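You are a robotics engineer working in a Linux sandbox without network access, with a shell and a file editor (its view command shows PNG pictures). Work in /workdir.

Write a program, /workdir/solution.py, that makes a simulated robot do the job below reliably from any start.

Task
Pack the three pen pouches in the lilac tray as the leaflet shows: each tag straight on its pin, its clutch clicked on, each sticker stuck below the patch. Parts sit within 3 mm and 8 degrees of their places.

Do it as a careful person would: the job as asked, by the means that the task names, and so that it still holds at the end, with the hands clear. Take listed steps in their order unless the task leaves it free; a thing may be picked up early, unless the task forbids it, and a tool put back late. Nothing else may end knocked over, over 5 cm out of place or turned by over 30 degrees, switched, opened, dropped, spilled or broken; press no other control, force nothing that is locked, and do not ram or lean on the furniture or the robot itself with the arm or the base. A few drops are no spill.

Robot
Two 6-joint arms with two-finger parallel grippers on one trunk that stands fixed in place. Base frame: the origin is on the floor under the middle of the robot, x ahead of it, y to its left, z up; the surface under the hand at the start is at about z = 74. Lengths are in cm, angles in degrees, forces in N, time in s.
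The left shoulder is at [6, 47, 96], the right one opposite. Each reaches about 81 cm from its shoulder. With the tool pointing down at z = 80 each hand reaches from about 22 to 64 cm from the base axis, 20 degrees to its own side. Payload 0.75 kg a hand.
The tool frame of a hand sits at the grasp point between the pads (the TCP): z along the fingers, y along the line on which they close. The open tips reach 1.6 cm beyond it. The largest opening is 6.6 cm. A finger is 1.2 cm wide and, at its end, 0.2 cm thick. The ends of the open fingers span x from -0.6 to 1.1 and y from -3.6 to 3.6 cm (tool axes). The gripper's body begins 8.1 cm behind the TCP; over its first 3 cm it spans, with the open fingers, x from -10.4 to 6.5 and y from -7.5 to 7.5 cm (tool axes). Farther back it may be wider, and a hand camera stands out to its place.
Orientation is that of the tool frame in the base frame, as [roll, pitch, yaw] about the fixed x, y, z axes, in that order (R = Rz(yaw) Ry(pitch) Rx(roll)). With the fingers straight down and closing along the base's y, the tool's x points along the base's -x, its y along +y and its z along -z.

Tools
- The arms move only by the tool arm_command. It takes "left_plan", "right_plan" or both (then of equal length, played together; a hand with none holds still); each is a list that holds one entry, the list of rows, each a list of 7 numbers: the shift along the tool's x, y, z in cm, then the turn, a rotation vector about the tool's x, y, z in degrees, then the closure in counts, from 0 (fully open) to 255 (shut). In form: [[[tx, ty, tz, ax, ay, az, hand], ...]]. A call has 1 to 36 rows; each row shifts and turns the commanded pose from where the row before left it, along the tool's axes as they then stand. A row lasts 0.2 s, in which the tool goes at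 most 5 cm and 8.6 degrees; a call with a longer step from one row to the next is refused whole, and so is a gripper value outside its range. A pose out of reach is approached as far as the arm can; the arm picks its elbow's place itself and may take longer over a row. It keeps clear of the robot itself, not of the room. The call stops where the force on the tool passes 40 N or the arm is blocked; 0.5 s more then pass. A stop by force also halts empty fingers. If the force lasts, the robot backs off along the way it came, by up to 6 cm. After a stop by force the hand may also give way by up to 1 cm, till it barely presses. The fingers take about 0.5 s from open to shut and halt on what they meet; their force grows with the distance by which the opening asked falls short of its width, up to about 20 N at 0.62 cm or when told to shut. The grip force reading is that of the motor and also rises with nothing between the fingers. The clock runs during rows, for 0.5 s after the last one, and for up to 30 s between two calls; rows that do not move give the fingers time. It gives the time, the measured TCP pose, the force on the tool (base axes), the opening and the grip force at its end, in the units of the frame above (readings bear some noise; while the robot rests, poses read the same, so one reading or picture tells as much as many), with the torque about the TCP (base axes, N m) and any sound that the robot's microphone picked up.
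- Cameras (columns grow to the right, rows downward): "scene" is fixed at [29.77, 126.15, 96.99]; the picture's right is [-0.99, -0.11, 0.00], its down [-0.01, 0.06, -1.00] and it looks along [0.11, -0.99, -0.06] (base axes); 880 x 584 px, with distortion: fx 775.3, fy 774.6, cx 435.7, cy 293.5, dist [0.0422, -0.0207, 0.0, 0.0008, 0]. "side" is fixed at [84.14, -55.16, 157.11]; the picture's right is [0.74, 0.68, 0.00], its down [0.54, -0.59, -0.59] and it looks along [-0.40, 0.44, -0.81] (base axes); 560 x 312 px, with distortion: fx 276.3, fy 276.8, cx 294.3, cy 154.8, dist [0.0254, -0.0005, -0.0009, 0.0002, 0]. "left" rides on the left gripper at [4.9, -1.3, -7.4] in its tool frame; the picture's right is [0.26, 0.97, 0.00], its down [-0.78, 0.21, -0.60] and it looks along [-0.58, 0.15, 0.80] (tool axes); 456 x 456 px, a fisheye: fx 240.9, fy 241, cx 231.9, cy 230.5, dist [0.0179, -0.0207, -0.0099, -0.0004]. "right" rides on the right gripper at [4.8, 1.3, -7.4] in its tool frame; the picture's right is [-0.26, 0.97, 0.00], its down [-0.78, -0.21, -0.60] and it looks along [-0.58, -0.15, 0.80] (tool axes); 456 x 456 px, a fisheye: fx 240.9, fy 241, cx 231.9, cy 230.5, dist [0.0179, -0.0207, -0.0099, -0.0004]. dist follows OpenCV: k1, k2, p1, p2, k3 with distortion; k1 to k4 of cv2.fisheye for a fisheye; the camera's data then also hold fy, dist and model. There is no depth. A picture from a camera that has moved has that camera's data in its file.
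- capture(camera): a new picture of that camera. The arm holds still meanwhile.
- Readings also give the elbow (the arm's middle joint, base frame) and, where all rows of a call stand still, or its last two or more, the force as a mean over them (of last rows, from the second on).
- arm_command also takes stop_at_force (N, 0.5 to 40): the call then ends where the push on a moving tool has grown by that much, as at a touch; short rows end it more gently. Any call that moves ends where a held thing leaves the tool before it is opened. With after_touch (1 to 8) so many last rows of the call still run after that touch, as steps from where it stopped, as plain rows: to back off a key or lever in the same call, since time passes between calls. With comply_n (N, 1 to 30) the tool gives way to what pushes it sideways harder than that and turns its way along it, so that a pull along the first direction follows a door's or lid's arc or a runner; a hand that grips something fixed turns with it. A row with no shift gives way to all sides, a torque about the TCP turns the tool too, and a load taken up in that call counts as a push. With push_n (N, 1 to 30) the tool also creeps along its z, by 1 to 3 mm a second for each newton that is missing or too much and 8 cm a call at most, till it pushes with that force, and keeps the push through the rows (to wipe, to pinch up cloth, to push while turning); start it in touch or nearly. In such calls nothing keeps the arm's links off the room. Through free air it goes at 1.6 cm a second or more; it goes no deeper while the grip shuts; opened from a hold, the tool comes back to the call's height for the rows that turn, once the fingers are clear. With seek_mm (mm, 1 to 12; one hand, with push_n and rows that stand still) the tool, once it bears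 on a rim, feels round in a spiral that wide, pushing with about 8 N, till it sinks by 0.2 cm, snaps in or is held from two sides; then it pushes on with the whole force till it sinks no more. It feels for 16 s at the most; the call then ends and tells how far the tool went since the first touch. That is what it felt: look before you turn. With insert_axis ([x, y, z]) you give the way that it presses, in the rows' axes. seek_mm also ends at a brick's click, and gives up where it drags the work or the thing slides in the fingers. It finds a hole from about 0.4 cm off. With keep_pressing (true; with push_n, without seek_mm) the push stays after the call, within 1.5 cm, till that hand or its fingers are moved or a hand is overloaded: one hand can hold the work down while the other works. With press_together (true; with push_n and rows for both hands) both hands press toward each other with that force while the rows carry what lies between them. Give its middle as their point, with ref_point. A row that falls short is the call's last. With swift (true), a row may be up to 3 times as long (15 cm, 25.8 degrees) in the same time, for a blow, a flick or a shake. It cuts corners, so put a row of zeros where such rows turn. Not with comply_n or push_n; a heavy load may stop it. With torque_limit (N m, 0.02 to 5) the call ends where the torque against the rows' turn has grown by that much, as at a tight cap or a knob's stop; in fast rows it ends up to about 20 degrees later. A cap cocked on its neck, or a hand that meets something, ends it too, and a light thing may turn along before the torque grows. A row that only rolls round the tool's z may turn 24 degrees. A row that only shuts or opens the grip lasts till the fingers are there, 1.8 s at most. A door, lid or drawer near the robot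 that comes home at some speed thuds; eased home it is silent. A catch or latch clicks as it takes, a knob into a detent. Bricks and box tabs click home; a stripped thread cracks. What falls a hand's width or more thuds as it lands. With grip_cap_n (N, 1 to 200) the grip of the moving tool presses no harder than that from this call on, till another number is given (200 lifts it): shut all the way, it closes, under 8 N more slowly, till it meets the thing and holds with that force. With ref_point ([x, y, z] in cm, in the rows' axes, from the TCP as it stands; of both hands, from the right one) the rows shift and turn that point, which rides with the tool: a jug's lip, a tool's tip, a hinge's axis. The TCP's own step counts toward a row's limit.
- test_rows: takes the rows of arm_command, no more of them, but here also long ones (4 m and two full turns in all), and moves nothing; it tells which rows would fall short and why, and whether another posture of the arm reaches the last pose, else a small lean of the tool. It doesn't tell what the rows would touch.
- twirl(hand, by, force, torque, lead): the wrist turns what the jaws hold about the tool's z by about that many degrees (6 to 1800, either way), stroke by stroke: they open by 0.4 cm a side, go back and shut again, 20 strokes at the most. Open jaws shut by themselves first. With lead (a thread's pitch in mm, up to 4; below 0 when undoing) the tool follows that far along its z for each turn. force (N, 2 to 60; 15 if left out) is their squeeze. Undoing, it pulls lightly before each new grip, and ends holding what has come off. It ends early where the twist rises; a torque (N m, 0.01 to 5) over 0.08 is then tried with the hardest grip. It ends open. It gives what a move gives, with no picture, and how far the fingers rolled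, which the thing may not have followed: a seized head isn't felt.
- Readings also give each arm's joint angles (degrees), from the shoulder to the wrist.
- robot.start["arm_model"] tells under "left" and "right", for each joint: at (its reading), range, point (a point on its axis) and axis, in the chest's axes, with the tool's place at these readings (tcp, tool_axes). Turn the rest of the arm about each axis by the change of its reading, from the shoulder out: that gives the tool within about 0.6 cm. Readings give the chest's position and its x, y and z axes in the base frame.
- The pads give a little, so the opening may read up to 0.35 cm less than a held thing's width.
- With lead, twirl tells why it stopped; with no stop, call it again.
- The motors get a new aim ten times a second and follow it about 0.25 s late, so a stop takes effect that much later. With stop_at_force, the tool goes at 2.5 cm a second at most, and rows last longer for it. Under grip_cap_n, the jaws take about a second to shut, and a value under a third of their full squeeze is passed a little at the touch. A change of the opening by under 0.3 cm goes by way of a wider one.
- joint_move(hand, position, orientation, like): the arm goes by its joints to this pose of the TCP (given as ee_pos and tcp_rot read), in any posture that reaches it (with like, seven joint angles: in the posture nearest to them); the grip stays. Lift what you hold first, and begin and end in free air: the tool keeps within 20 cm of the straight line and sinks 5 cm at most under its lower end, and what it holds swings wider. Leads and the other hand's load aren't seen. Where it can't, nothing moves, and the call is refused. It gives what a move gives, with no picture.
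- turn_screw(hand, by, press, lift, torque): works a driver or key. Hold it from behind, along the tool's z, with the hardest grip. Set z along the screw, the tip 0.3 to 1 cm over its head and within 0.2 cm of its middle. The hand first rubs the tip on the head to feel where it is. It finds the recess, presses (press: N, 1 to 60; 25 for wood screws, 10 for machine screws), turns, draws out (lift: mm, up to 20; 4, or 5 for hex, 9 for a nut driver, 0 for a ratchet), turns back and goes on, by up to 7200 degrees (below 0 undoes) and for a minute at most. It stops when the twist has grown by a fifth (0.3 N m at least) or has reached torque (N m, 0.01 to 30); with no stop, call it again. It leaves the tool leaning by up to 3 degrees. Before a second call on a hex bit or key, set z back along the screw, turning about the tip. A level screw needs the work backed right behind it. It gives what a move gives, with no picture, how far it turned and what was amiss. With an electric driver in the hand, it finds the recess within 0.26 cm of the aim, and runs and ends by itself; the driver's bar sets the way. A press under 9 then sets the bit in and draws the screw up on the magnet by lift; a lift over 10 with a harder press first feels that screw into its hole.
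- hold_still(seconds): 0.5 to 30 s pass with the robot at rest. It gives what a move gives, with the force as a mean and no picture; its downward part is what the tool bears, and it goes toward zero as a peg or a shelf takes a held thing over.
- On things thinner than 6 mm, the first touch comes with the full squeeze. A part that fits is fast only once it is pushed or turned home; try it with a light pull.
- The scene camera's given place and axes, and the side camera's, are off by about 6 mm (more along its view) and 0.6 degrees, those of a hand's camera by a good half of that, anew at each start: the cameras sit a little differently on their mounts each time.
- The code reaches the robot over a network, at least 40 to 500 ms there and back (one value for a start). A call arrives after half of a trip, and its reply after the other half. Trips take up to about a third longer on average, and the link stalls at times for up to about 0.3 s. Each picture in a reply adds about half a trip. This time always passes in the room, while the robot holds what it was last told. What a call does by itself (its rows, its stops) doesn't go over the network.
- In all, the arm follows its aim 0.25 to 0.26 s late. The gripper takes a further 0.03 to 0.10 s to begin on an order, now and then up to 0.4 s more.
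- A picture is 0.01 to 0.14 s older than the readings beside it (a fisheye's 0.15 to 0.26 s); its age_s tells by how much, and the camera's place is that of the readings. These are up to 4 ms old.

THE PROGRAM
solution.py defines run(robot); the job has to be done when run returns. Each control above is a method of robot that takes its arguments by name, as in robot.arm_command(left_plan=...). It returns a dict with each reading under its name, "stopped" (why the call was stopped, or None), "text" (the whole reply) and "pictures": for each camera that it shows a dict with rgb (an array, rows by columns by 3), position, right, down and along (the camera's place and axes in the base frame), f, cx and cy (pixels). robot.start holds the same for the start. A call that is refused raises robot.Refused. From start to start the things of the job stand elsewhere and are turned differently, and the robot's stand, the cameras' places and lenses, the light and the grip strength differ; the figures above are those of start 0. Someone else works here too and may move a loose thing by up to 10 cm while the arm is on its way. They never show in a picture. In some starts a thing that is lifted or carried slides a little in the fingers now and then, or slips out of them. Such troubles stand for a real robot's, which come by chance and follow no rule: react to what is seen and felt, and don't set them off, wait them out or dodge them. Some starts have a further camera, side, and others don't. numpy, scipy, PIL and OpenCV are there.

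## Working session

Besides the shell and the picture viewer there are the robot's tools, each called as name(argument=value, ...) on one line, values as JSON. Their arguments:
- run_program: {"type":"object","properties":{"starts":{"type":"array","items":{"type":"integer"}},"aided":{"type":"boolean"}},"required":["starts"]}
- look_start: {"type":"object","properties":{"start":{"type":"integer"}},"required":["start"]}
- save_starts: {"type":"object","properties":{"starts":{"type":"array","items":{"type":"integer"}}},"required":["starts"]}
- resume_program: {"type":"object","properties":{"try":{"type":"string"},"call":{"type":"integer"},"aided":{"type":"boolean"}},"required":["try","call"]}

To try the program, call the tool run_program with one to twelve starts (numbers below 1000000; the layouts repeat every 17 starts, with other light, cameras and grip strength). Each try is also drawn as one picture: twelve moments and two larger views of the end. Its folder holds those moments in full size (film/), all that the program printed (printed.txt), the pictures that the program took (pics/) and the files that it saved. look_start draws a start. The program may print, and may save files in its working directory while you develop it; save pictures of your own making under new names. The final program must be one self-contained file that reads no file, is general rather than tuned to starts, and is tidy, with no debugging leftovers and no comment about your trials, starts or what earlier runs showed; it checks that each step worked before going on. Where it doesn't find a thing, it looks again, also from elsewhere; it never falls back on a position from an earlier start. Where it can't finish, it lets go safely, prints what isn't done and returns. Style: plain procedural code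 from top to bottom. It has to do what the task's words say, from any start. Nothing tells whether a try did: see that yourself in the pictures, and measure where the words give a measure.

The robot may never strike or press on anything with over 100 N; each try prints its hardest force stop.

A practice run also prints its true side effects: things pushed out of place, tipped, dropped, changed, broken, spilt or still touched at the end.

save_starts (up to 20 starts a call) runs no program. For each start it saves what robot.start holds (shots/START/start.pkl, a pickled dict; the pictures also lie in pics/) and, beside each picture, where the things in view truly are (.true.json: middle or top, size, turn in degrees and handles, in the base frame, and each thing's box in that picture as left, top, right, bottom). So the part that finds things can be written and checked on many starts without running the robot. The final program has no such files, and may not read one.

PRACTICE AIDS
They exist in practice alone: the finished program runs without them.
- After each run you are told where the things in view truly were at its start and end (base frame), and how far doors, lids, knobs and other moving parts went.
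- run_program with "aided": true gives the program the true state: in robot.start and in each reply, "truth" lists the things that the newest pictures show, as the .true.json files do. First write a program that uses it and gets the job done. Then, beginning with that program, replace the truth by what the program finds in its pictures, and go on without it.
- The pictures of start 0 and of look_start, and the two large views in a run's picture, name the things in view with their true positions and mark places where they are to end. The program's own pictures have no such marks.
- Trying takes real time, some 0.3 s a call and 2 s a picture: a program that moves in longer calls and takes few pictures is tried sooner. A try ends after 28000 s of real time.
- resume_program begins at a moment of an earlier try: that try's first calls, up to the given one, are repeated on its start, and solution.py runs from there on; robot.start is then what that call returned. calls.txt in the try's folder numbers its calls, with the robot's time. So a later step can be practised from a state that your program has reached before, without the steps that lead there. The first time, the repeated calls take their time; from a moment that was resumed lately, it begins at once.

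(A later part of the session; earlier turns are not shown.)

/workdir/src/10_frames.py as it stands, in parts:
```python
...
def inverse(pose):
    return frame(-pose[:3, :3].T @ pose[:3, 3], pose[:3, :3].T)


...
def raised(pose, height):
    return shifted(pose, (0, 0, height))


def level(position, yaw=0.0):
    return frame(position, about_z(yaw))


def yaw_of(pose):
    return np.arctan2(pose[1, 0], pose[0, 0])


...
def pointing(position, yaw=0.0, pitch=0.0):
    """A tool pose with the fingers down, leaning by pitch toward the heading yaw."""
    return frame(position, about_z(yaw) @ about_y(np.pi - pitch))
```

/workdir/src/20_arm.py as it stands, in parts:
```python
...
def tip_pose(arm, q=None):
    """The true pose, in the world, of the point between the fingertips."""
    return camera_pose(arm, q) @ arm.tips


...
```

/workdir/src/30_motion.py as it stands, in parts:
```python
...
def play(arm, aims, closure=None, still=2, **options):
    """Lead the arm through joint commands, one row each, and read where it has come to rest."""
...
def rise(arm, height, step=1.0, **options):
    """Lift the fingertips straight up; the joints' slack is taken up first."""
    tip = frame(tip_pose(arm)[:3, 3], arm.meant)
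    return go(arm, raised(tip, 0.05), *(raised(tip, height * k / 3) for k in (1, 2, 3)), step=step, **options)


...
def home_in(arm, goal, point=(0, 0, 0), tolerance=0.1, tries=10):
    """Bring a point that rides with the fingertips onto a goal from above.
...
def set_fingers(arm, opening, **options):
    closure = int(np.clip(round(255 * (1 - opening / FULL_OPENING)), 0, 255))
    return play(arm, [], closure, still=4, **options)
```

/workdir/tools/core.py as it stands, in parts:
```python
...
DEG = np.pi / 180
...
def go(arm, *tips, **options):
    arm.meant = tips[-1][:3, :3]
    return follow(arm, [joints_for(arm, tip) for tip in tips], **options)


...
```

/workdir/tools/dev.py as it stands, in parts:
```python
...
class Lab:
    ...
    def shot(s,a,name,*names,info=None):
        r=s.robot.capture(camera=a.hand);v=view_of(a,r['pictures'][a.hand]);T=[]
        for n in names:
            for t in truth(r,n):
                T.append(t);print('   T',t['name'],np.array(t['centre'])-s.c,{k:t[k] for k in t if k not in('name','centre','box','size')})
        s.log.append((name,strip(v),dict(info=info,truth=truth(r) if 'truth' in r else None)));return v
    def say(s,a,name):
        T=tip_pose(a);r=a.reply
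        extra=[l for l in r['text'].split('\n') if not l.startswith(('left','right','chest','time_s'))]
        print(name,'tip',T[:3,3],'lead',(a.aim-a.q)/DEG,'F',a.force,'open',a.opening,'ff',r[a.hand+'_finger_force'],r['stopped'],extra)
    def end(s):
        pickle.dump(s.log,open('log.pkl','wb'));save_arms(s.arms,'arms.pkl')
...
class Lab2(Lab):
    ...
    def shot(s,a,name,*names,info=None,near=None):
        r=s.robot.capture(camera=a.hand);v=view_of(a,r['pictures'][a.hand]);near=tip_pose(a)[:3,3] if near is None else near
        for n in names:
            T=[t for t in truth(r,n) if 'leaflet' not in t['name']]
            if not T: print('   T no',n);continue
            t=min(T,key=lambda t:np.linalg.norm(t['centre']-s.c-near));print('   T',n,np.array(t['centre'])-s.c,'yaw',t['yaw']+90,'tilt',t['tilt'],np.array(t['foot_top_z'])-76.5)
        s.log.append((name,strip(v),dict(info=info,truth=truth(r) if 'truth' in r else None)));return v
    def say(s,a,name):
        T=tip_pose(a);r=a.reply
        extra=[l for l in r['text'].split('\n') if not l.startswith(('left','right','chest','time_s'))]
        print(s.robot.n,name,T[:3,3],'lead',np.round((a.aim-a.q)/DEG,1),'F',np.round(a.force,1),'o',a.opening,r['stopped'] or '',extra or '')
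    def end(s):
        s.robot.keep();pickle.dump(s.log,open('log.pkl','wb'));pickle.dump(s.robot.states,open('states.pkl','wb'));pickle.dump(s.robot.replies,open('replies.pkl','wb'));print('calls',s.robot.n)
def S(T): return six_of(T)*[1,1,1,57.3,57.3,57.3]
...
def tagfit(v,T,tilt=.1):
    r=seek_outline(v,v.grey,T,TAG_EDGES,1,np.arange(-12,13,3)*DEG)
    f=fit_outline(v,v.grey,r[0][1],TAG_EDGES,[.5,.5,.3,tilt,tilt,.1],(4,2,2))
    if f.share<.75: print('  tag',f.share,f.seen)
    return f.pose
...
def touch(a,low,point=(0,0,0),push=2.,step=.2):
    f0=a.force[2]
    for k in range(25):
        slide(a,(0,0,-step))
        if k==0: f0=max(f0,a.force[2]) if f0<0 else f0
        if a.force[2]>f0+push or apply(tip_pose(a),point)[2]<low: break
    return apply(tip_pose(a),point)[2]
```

resume_program(try="025_start0", call=155, aided=true)

```text
start 0: the program ran to its end; ended at 337 s after 15 calls; force stops 0; side effects: pen pouch is still touched; swing tag does not stay where it was left; picture: runs/028_start0/film.png
truly, at the start (base frame, cm): black pen pouch middle [42.1, 14.0, 77.0], turned -88.0 degrees; small hang tag middle [35.9, -31.5, 76.2], turned -87.0 degrees; domed sticker middle [35.9, -46.1, 76.3], turned -90.0 degrees; blue pen pouch middle [42.5, 5.5, 77.0], turned -91.0 degrees; small hang tag middle [42.5, -31.5, 76.2], turned -94.0 degrees; domed sticker middle [42.5, -46.1, 76.3], turned -90.0 degrees; red pen pouch middle [47.0, 30.0, 76.1], turned -83.0 degrees; small hang tag middle [49.1, -31.5, 76.2], turned -88.0 degrees; domed sticker middle [49.1, -46.1, 76.3], turned -90.0 degrees; pin clutch middle [45.8, -39.8, 75.5], turned 151.0 degrees; pin clutch middle [31.9, -47.5, 75.5], turned 128.0 degrees; pin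 clutch middle [59.0, -52.7, 74.6], turned -105.0 degrees; lilac packing tray middle [43.3, -12.5, 75.7], turned -90.0 degrees; green work board middle [42.5, -12.5, 75.0], turned -90.0 degrees
truly, at the end (base frame, cm): black pen pouch middle [42.1, 14.0, 77.0], turned -88.0 degrees; small hang tag middle [35.9, -31.5, 76.2], turned -87.0 degrees; domed sticker middle [35.9, -46.1, 76.3], turned -90.0 degrees; blue pen pouch middle [45.2, -12.3, 92.8], turned -89.0 degrees; small hang tag middle [44.5, -12.2, 97.7], turned -89.0 degrees; domed sticker middle [43.4, -12.5, 87.8], turned -89.0 degrees; red pen pouch middle [47.0, 30.0, 76.1], turned -83.0 degrees; small hang tag middle [49.1, -31.5, 76.2], turned -88.0 degrees; domed sticker middle [49.1, -46.1, 76.3], turned -90.0 degrees; pin clutch middle [43.8, -12.2, 99.2], turned 101.0 degrees; pin clutch middle [31.9, -47.5, 75.5], turned 129.0 degrees; pin clutch middle [59.0, -52.7, 74.6], turned -105.0 degrees; lilac packing tray middle [43.4, -12.5, 75.7], turned -90.0 degrees; green work board middle [42.5, -12.5, 75.0], turned -90.0 degrees; tagging leaflet middle [76.0, -7.2, 87.3], turned -101.0 degrees; blue work board middle [53.0, -12.5, 53.1], turned -90.0 degrees
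   T sticker [-5.   0.  12.1] yaw 0.0 tilt 0 [12.  12.3]
   T blue pen [ 0.1  0.1 10.9] yaw 1.0 tilt 0 [ 8.8 13. ]
   T hang tag [ 5.1  0.3 12. ] yaw 0.0 tilt 0 [12.  12.1]
165 tipped [ 1.89  0.05 16.21] lead [-0.1 -1.1  0.6 -0.7 -0.6  0.3] F [ 9.5  9.5 -1.5] o 5.16  
   T sticker [-2.8 -0.1 15.2] yaw 0.0 tilt 30 [14.2 16.2]
   T blue pen [ 2.3  0.  16.6] yaw 0.0 tilt 30 [10.7 22.6]
   T hang tag [ 5.9  0.1 20.1] yaw -1.0 tilt 30 [18.7 21.6]
   T clutch [ 6.8  0.  21.4] yaw 237.0 tilt 30 [20.4 22.5]
167 tipped [ 2.08  0.06 16.12] lead [ 0.1 -1.   1.  -1.4 -0.2  1.1] F [ 5.8  8.3 -3.2] o 5.16  
   T sticker [-1.5 -0.1 12.9] yaw 0.0 tilt 59 [11.3 14.4]
   T blue pen [ 2.2  0.  16.6] yaw 0.0 tilt 59 [ 8.5 24.8]
   T hang tag [ 3.7  0.1 21.4] yaw 0.0 tilt 59 [19.  23.9]
   T clutch [ 3.7  0.  23. ] yaw 222.0 tilt 59 [21.8 24.2]
169 tipped [ 1.92  0.23 15.73] lead [ 0.1  0.8  0.7 -1.   0.8  1. ] F [1.7 1.3 3.4] o 5.16  
   T sticker [ 0.1  0.  11.3] yaw 1.0 tilt 84 [ 9.6 13. ]
   T blue pen [ 1.9  0.2 16.3] yaw 1.0 tilt 84 [ 7.8 24.7]
   T hang tag [ 1.2  0.3 21.2] yaw 1.0 tilt 84 [18.5 24. ]
   T clutch [ 0.5  0.3 22.7] yaw 191.0 tilt 84 [21.6 23.7]
calls 170
```

```bash
cd /workdir
cat > solution.py <<'E'
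import sys;sys.path.insert(0,'/workdir/tools')
from dev import *
def run(robot):
    L=Lab2(robot,'027_start0',198);a=L.arms['right']
    try: main(L,a)
    finally: L.end()
def main(L,a):
    grip=pointing((0.24,0,-0.3),0,0)
    T=level((0,-26.5,-1.5));G=T@grip
    go(a,raised(G,4),raised(G,1.2));touch(a,-2);L.say(a,'put');set_fingers(a,5.4);rise(a,2.5)
    for p in(0,20,35):
        T=tagfit(L.shot(a,'flat','hang tag'),T,.01);print(S(T));T=level(T[:3,3],yaw_of(T))
        grip=pointing((0.24+.4*np.sin(p*DEG),0,-0.1+.5*np.sin(p*DEG)),0,p*DEG);G=T@grip
        go(a,raised(G,3),raised(G,2));home_in(a,G[:3,3]+(0,0,0.6));touch(a,-2);L.say(a,'down');set_fingers(a,0);L.say(a,'shut')
        rise(a,2.5);L.say(a,'risen');v=L.shot(a,'held','hang tag')
        if a.opening>3: print(S(grip@inverse(tip_pose(a))@tagfit(v,tip_pose(a)@inverse(grip))))
        go(a,raised(G,1.2));touch(a,-2);set_fingers(a,5.4);rise(a,2.5)
E
```

```text
(no output)
```

resume_program(try="027_start0", call=198, aided=true)

```text
start 0: the program ran to its end; ended at 479 s after 60 calls; force stops 0; side effects: none; picture: runs/029_start0/film.png
truly, at the start (base frame, cm): black pen pouch middle [42.1, 14.0, 77.0], turned -88.0 degrees; small hang tag middle [35.9, -31.5, 76.2], turned -87.0 degrees; domed sticker middle [35.9, -46.1, 76.3], turned -90.0 degrees; blue pen pouch middle [42.5, 5.5, 77.0], turned -91.0 degrees; small hang tag middle [42.5, -31.5, 76.2], turned -94.0 degrees; domed sticker middle [42.5, -46.1, 76.3], turned -90.0 degrees; red pen pouch middle [47.0, 30.0, 76.1], turned -83.0 degrees; small hang tag middle [49.1, -31.5, 76.2], turned -88.0 degrees; domed sticker middle [49.1, -46.1, 76.3], turned -90.0 degrees; pin clutch middle [45.8, -39.8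, 75.5], turned 151.0 degrees; pin clutch middle [31.9, -47.5, 75.5], turned 128.0 degrees; pin clutch middle [59.0, -52.7, 74.6], turned -105.0 degrees; lilac packing tray middle [43.3, -12.5, 75.7], turned -90.0 degrees; green work board middle [42.5, -12.5, 75.0], turned -90.0 degrees
truly, at the end (base frame, cm): black pen pouch middle [42.1, 14.0, 77.0], turned -88.0 degrees; small hang tag middle [42.3, -37.8, 75.0], turned -96.0 degrees; domed sticker middle [35.9, -46.1, 76.3], turned -90.0 degrees; blue pen pouch middle [43.3, -12.4, 77.4], turned -90.0 degrees; small hang tag middle [48.3, -12.3, 78.6], turned -92.0 degrees; domed sticker middle [38.7, -12.3, 78.6], turned -90.0 degrees; red pen pouch middle [47.0, 30.0, 76.1], turned -83.0 degrees; small hang tag middle [49.1, -31.5, 76.2], turned -88.0 degrees; domed sticker middle [49.1, -46.1, 76.3], turned -90.0 degrees; pin clutch middle [49.6, -12.4, 79.3], turned 150.0 degrees; pin clutch middle [31.9, -47.5, 75.5], turned 129.0 degrees; pin clutch middle [59.0, -52.7, 74.6], turned -105.0 degrees; green work board middle [42.5, -12.5, 75.0], turned -90.0 degrees; lilac packing tray middle [43.4, -12.5, 75.7], turned -90.0 degrees; blue work board middle [53.0, -12.5, 53.1], turned -90.0 degrees
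201 put [ -0.48 -26.16  -1.66] lead [-0.5  0.7 -0.3 -1.6 -0.5  0.5] F [-5.2 -0.7  5.8] o 3.93  
   T hang tag [ -0.6 -26.1  -1.5] yaw 1.0 tilt 0 [-1.6 -1.5]
[ -0.66 -26.23  -1.59   0.03  -0.26   1.11]
212 down [ -0.35 -26.22  -1.66] lead [-0.5  1.2 -0.4 -1.6 -0.6  0.5] F [-4.2 -0.6  8.5] o 5.41  
213 shut [ -0.34 -25.89  -1.6 ] lead [-0.9  1.2 -0.3 -1.9 -0.7  0.9] F [-3.9  1.  11.3] o 3.83  
214 risen [  0.17 -25.85  -0.3 ] lead [0. 0. 0. 0. 0. 0.] F [-2.8 -1.5  3.1] o 0.01 stopped in row 7 (right hand): the held thing left the tool; the commanded pose is now the measured one ['stopped in row 7 (right hand): the held thing left the tool; the commanded pose is now the measured one']
   T hang tag [ -0.2 -25.4  -1.5] yaw -3.0 tilt 0 [-1.6 -1.5]
   T hang tag [ -0.2 -25.4  -1.5] yaw -3.0 tilt 0 [-1.6 -1.5]
[ -0.18 -25.46  -1.64   0.08  -0.23  -3.05]
231 down [  0.23 -25.52  -1.46] lead [-0.3  0.6 -0.3  0.4 -0.1 -0.7] F [-6.6 -0.7 11.7] o 5.45  
232 shut [  0.63 -25.84  -1.34] lead [ 0.3  0.6 -0.   0.5  0.2 -0.4] F [-3.6 -2.2 11. ] o 0.0  
233 risen [  0.64 -25.74   1.54] lead [ 0.1 -0.9 -0.4  0.1  0.2 -0.6] F [ 1.9  0.  -5.8] o 0.0  
   T hang tag [ -0.6 -25.6  -1.5] yaw -5.0 tilt 0 [-1.6 -1.5]
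   T hang tag [ -0.6 -25.5  -1.5] yaw -5.0 tilt 0 [-1.6 -1.5]
[ -0.52 -25.66  -1.59  -0.09  -0.31  -4.68]
249 down [ -0.06 -25.68  -1.29] lead [-0.7  0.4 -0.3 -0.4 -0.3 -0.1] F [-6.4 -1.4 10.6] o 5.4  
250 shut [  0.27 -25.33  -1.18] lead [-1.   0.2  0.2  0.2 -0.5 -0.5] F [-1.5  0.9  6.6] o 0.01  
251 risen [  0.36 -25.2    1.75] lead [-0.1 -1.1  0.2  1.7 -0.4 -2. ] F [ 6.1  2.  -7.5] o 0.01  
   T hang tag [ -1.  -25.5  -1.5] yaw -6.0 tilt 0 [-1.6 -1.5]
calls 258
```

```bash
cd /workdir
cat > solution.py <<'E'
import sys;sys.path.insert(0,'/workdir/tools')
from dev import *
def run(robot):
    L=Lab2(robot,'029_start0',203);a=L.arms['right']
    try: main(L,a)
    finally: L.end()
def main(L,a):
    T=level((-.6,-26.2,-1.5))
    for p,cap in((0,4),(0,8),(15,4),(15,8),(30,4),(30,8)):
        T=tagfit(L.shot(a,'flat'),T,.01);print(p,cap,S(T));T=level(T[:3,3],yaw_of(T))
        grip=pointing((0.2+.5*np.sin(p*DEG),0,-0.1+.6*np.sin(p*DEG)),0,p*DEG);G=T@grip
        go(a,raised(G,3),raised(G,2));home_in(a,G[:3,3]+(0,0,0.5));touch(a,-2,push=1.5);L.say(a,' down');set_fingers(a,0,grip_cap_n=cap);set_fingers(a,0);L.say(a,' shut')
        rise(a,2.5);v=L.shot(a,'held','hang tag');L.say(a,' risen')
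        if a.opening>3: print(S(grip@inverse(tip_pose(a))@tagfit(v,tip_pose(a)@inverse(grip))))
        go(a,raised(G,1.2));touch(a,G[2,3]+.2);set_fingers(a,5.4);rise(a,2.5)
E
```

```text
(no output)
```

resume_program(try="029_start0", call=203, aided=true)

```text
start 0: the program ran to its end; ended at 581 s after 113 calls; force stops 0; side effects: none; picture: runs/030_start0/film.png
truly, at the start (base frame, cm): black pen pouch middle [42.1, 14.0, 77.0], turned -88.0 degrees; small hang tag middle [35.9, -31.5, 76.2], turned -87.0 degrees; domed sticker middle [35.9, -46.1, 76.3], turned -90.0 degrees; blue pen pouch middle [42.5, 5.5, 77.0], turned -91.0 degrees; small hang tag middle [42.5, -31.5, 76.2], turned -94.0 degrees; domed sticker middle [42.5, -46.1, 76.3], turned -90.0 degrees; red pen pouch middle [47.0, 30.0, 76.1], turned -83.0 degrees; small hang tag middle [49.1, -31.5, 76.2], turned -88.0 degrees; domed sticker middle [49.1, -46.1, 76.3], turned -90.0 degrees; pin clutch middle [45.8, -39.8, 75.5], turned 151.0 degrees; pin clutch middle [31.9, -47.5, 75.5], turned 128.0 degrees; pin clutch middle [59.0, -52.7, 74.6], turned -105.0 degrees; lilac packing tray middle [43.3, -12.5, 75.7], turned -90.0 degrees; green work board middle [42.5, -12.5, 75.0], turned -90.0 degrees
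truly, at the end (base frame, cm): black pen pouch middle [42.1, 14.0, 77.0], turned -88.0 degrees; small hang tag middle [41.8, -38.4, 75.0], turned -89.0 degrees; domed sticker middle [35.9, -46.1, 76.3], turned -90.0 degrees; blue pen pouch middle [43.3, -12.4, 77.4], turned -90.0 degrees; small hang tag middle [48.3, -12.3, 78.6], turned -92.0 degrees; domed sticker middle [38.7, -12.3, 78.6], turned -90.0 degrees; red pen pouch middle [47.0, 30.0, 76.1], turned -83.0 degrees; small hang tag middle [49.1, -31.5, 76.2], turned -88.0 degrees; domed sticker middle [49.1, -46.1, 76.3], turned -90.0 degrees; pin clutch middle [49.6, -12.4, 79.3], turned 150.0 degrees; pin clutch middle [31.9, -47.5, 75.5], turned 129.0 degrees; pin clutch middle [59.0, -52.7, 74.6], turned -105.0 degrees; green work board middle [42.5, -12.5, 75.0], turned -90.0 degrees; lilac packing tray middle [43.4, -12.5, 75.7], turned -90.0 degrees; blue work board middle [53.0, -12.5, 53.1], turned -90.0 degrees
ose is now the measured one']
15 4 [  0.28 -26.16  -1.61   0.04  -0.25   0.54]
249  down [  0.57 -26.13  -1.52] lead [-0.3  0.6  0.1  0.  -0.3 -0.2] F [-2.8 -0.3  7.8] o 5.42  
251  shut [  0.75 -25.88  -1.52] lead [-0.7  0.5  0.1  0.8  0.4 -1.4] F [-0.1  1.2  5.5] o 3.52  
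   T hang tag [ -0.1 -25.8  -1.5] yaw 1.0 tilt 0 [-1.6 -1.5]
253  risen [  1.11 -25.92  -0.91] lead [ 0.  -0.1 -0.   0.1  0.1 -0. ] F [-0.1 -0.9  4.6] o 2.54 stopped in row 6 (right hand): the held thing left the tool; the commanded pose is now the measured one ['stopped in row 6 (right hand): the held thing left the tool; the commanded pose is now the measured one']
15 8 [ -0.11 -25.91  -1.6   -0.05  -0.35   0.93]
267  down [  0.11 -26.01  -1.53] lead [-0.2  0.3  0.1 -0.5 -0.4  0.8] F [-2.1  0.2  8.4] o 5.45  
269  shut [  0.4  -25.9   -1.44] lead [-0.2  0.3  0.3 -0.1  0.   0.3] F [-1.6  0.1  5.5] o 3.43  
   T hang tag [ -0.5 -25.8  -1.5] yaw 2.0 tilt 0 [-1.6 -1.5]
271  risen [  0.59 -26.1   -1.01] lead [ 0.   0.  -0.   0.3  0.1 -0.1] F [ 0.1 -1.5  3.6] o 1.53 stopped in row 5 (right hand): the held thing left the tool; the commanded pose is now the measured one ['stopped in row 5 (right hand): the held thing left the tool; the commanded pose is now the measured one']
30 4 [ -0.54 -25.94  -1.59   0.06  -0.24   1.68]
285  down [ -0.08 -25.93  -1.35] lead [-0.1  0.3 -0.3  0.7  0.3 -0.2] F [-6.7 -1.6  9. ] o 5.38  
287  shut [  0.02 -25.94  -1.37] lead [-0.1  0.2 -0.1  0.4  0.3 -0.5] F [-5.2 -1.9  5.3] o 3.46  
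   T hang tag [ -1.  -25.9  -1.5] yaw 2.0 tilt 0 [-1.6 -1.5]
289  risen [ -0.1  -25.93  -0.93] lead [ 0.   0.  -0.1 -0.   0.1 -0.1] F [-4.  -1.   2.8] o 2.31 stopped in row 5 (right hand): the held thing left the tool; the commanded pose is now the measured one ['stopped in row 5 (right hand): the held thing left the tool; the commanded pose is now the measured one']
30 8 [ -0.88 -26.06  -1.54  -0.23  -0.59   1.46]
307  down [ -0.52 -26.01  -1.32] lead [-0.7  0.1  0.2  0.2 -0.1 -0.3] F [-2.2  0.   5.1] o 5.43  
309  shut [ -0.43 -25.9   -1.3 ] lead [-0.8  0.   0.4 -0.1 -0.1  0. ] F [-0.8  1.   6. ] o 3.35  
   T hang tag [ -1.5 -25.9  -1.5] yaw 1.0 tilt 0 [-1.6 -1.5]
311  risen [ -0.76 -26.07  -1.16] lead [ 0.  -0.  -0.1  0.1 -0.1  0.1] F [-5.9 -1.8  2.9] o 1.75 stopped in row 4 (right hand): the held thing left the tool; the commanded pose is now the measured one ['stopped in row 4 (right hand): the held thing left the tool; the commanded pose is now the measured one']
calls 316
```

```bash
cd /workdir; R=$(ls runs | tail -1); head -14 runs/$R/printed.txt | cut -c1-150
```

```text
0 4 [ -0.65 -26.23  -1.61   0.03  -0.28   1.12]
211  down [ -0.39 -26.28  -1.64] lead [-0.5  1.  -0.5 -1.6 -0.3  0.5] F [-2.5 -0.2  4.5] o 5.43  
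213  shut [ -0.36 -26.22  -1.67] lead [-0.5  0.9 -0.4 -1.8 -0.4  0.8] F [-5.1 -0.4  4.4] o 4.01  
   T hang tag [ -0.3 -26.1  -1.5] yaw 1.0 tilt 0 [-1.6 -1.5]
215  risen [ -0.2  -26.23   1.06] lead [ 0.1  0.  -0.   0.1 -0.  -0. ] F [ 1.1 -0.2 -5.7] o 2.25 stopped in row 10 (right hand): the held thing left t
0 8 [ -0.3  -25.97  -1.59   0.15  -0.27   1.04]
230  down [ -0.01 -26.    -1.66] lead [-0.2  0.5  0.   0.  -0.6 -0.4] F [-5.   0.   7.6] o 5.46  
232  shut [  0.13 -26.08  -1.68] lead [-0.2  0.5  0.   0.3 -0.3 -0.3] F [-2.8  0.3  6.8] o 3.97  
   T hang tag [  0.3 -25.9  -1.5] yaw 1.0 tilt 0 [-1.6 -1.5]
234  risen [  0.52 -25.94   1.42] lead [ 0.   0.   0.  -0.  -0.1 -0.2] F [ 1.8 -0.1 -5.7] o 1.37 stopped in row 10 (right hand): the held thing left t
15 4 [  0.28 -26.16  -1.61   0.04  -0.25   0.54]
249  down [  0.57 -26.13  -1.52] lead [-0.3  0.6  0.1  0.  -0.3 -0.2] F [-2.8 -0.3  7.8] o 5.42  
251  shut [  0.75 -25.88  -1.52] lead [-0.7  0.5  0.1  0.8  0.4 -1.4] F [-0.1  1.2  5.5] o 3.52  
   T hang tag [ -0.1 -25.8  -1.5] yaw 1.0 tilt 0 [-1.6 -1.5]
```

```bash
cd /workdir
cat > solution.py <<'E'
import sys;sys.path.insert(0,'/workdir/tools')
from dev import *
def run(robot):
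    L=Lab2(robot,'029_start0',203);a=L.arms['right']
    try: main(L,a)
    finally: L.end()
def main(L,a):
    T=level((-.6,-26.2,-1.5))
    for x,yaw,p,cap in((0,38.4,0,6),(0,38.4,0,20),(-1.53,0,0,6),(0,38.4,6,6),(0,90,0,6)):
        T=tagfit(L.shot(a,'flat'),T,.01);print(x,yaw,p,cap,S(T));T=level(T[:3,3],yaw_of(T))
        grip=level((x,0,0),yaw*DEG)@pointing((0.1+.5*np.sin(p*DEG),0,-0.1+.6*np.sin(p*DEG)),0,p*DEG);G=T@grip
        set_fingers(a,6.6);go(a,raised(G,3),raised(G,2));home_in(a,G[:3,3]+(0,0,0.5));touch(a,-2,push=1.5);set_fingers(a,0,grip_cap_n=cap);set_fingers(a,0);L.say(a,' shut')
        rise(a,2.5);play(a,[],still=20);v=L.shot(a,'held','hang tag');print(' ',a.opening)
        if a.opening>3: print(S(grip@inverse(tip_pose(a))@tagfit(v,tip_pose(a)@inverse(grip))))
        go(a,raised(G,1.2));touch(a,G[2,3]+.2);set_fingers(a,6.6);rise(a,2.5)
E
```

```text
(no output)
```

resume_program(try="029_start0", call=203, aided=true)

```text
start 0: the program ran to its end; ended at 592 s after 107 calls; force stops 0; side effects: none; picture: runs/031_start0/film.png
truly, at the start (base frame, cm): black pen pouch middle [42.1, 14.0, 77.0], turned -88.0 degrees; small hang tag middle [35.9, -31.5, 76.2], turned -87.0 degrees; domed sticker middle [35.9, -46.1, 76.3], turned -90.0 degrees; blue pen pouch middle [42.5, 5.5, 77.0], turned -91.0 degrees; small hang tag middle [42.5, -31.5, 76.2], turned -94.0 degrees; domed sticker middle [42.5, -46.1, 76.3], turned -90.0 degrees; red pen pouch middle [47.0, 30.0, 76.1], turned -83.0 degrees; small hang tag middle [49.1, -31.5, 76.2], turned -88.0 degrees; domed sticker middle [49.1, -46.1, 76.3], turned -90.0 degrees; pin clutch middle [45.8, -39.8, 75.5], turned 151.0 degrees; pin clutch middle [31.9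, -47.5, 75.5], turned 128.0 degrees; pin clutch middle [59.0, -52.7, 74.6], turned -105.0 degrees; lilac packing tray middle [43.3, -12.5, 75.7], turned -90.0 degrees; green work board middle [42.5, -12.5, 75.0], turned -90.0 degrees
truly, at the end (base frame, cm): black pen pouch middle [42.1, 14.0, 77.0], turned -88.0 degrees; small hang tag middle [44.4, -37.6, 75.0], turned -13.0 degrees; domed sticker middle [35.9, -46.1, 76.3], turned -90.0 degrees; blue pen pouch middle [43.3, -12.4, 77.4], turned -90.0 degrees; small hang tag middle [48.3, -12.3, 78.6], turned -92.0 degrees; domed sticker middle [38.7, -12.3, 78.6], turned -90.0 degrees; red pen pouch middle [47.0, 30.0, 76.1], turned -83.0 degrees; small hang tag middle [49.1, -31.5, 76.2], turned -88.0 degrees; domed sticker middle [49.1, -46.1, 76.3], turned -90.0 degrees; pin clutch middle [49.6, -12.4, 79.3], turned 150.0 degrees; pin clutch middle [31.9, -47.5, 75.5], turned 129.0 degrees; pin clutch middle [59.0, -52.7, 74.6], turned -105.0 degrees; green work board middle [42.5, -12.5, 75.0], turned -90.0 degrees; lilac packing tray middle [43.4, -12.5, 75.7], turned -90.0 degrees; blue work board middle [53.0, -12.5, 53.1], turned -90.0 degrees
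0 38.4 0 6 [ -0.65 -26.23  -1.61   0.03  -0.27   1.11]
214  shut [ -0.14 -26.47  -1.67] lead [-0.1  0.8 -0.2 -1.3 -0.2  0.9] F [-0.2 -0.9  5.7] o 4.0  
   T hang tag [  0.1 -26.5   1.4] yaw 40.0 tilt 1 [1.2 1.5]
  4.0
  tag 0.4369369369369369 0.844106463878327
[-0.13 -0.11  0.08 -0.36 -0.55  7.86]
  tag 0.38022813688212925 1.0
0 38.4 0 20 [ -0.94 -26.28  -1.43  -0.16  -0.01   9.13]
236  shut [ -0.46 -26.52  -1.66] lead [-0.3  0.7 -0.  -1.2 -0.   0.5] F [-1.2 -1.9  6.9] o 3.92  
   T hang tag [ -0.1 -26.4   1.5] yaw 48.0 tilt 2 [1.3 1.7]
  3.9
  tag 0.40825688073394495 0.8288973384030418
[-0.14 -0.12  0.11  0.03 -0.76 -7.33]
  tag 0.3840304182509506 1.0
-1.53 0 0 6 [ -1.25 -26.44  -1.44  -0.12   0.03  17.21]
258  shut [ -2.22 -27.56  -1.68] lead [ 0.3  0.7  0.1 -1.4 -0.3  0.9] F [ 1.9 -2.8  8.7] o 0.02  
   T hang tag [  1.2 -25.9  -1.5] yaw 75.0 tilt 0 [-1.6 -1.5]
  0.02
  tag 0.1520912547528517 1.0
0 38.4 6 6 [ -0.83 -27.38  -1.64  -0.08   0.09  19.8 ]
281  shut [ -0.45 -27.4   -1.62] lead [-0.7  0.6  0.1 -1.5 -0.1  0.4] F [-1.1 -0.4  8.1] o 3.98  
   T hang tag [  0.8 -25.2  -1.5] yaw 77.0 tilt 0 [-1.6 -1.5]
  0.0
  tag 0.13688212927756654 1.0
0 90 0 6 [ -1.21 -26.82  -1.51   0.06   0.05  22.44]
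300  shut [ -1.06 -26.69  -1.52] lead [-0.3  0.3  0.3 -0.1  0.4  0. ] F [2.3 1.4 8.2] o 0.0  
   T hang tag [  0.7 -25.3  -1.5] yaw 77.0 tilt 0 [-1.6 -1.5]
  0.0
calls 310
```

```bash
cd /workdir; ls; ls src tools runs | head -100
```

```text
pics
runs
shots
solution.py
src
start0
tools
v
runs:
002_start0
003_start0
004_start5
004_start7
005_start7
006_start7
007_start7
008_start7
009_start7
010_start0
010_start5
011_start0
012_start7
013_start7
014_start7
015_start0
016_start0
017_start0
018_start0
019_start0
020_start0
021_start0
022_start0
023_start0
024_start0
025_start0
026_start0
027_start0
028_start0
029_start0
030_start0
031_start0

src:
00_head.py
10_frames.py
20_arm.py
30_motion.py
40_camera.py
45_edges.py
48_fingers.py
50_tray.py
60_things.py

tools:
__pycache__
an1.py
an2.py
an3.py
an4.py
an5.py
an6.py
build.sh
core.py
dev.py
geo.py
kin.py
lg.py
mont.py
plot.py
pnp0.py
pv.py
show.py
t1.py
t10.py
t2.py
t3.py
t4.py
t5.py
t5b.py
t6.py
t7.py
t8.py
t9.py
tr.py
```

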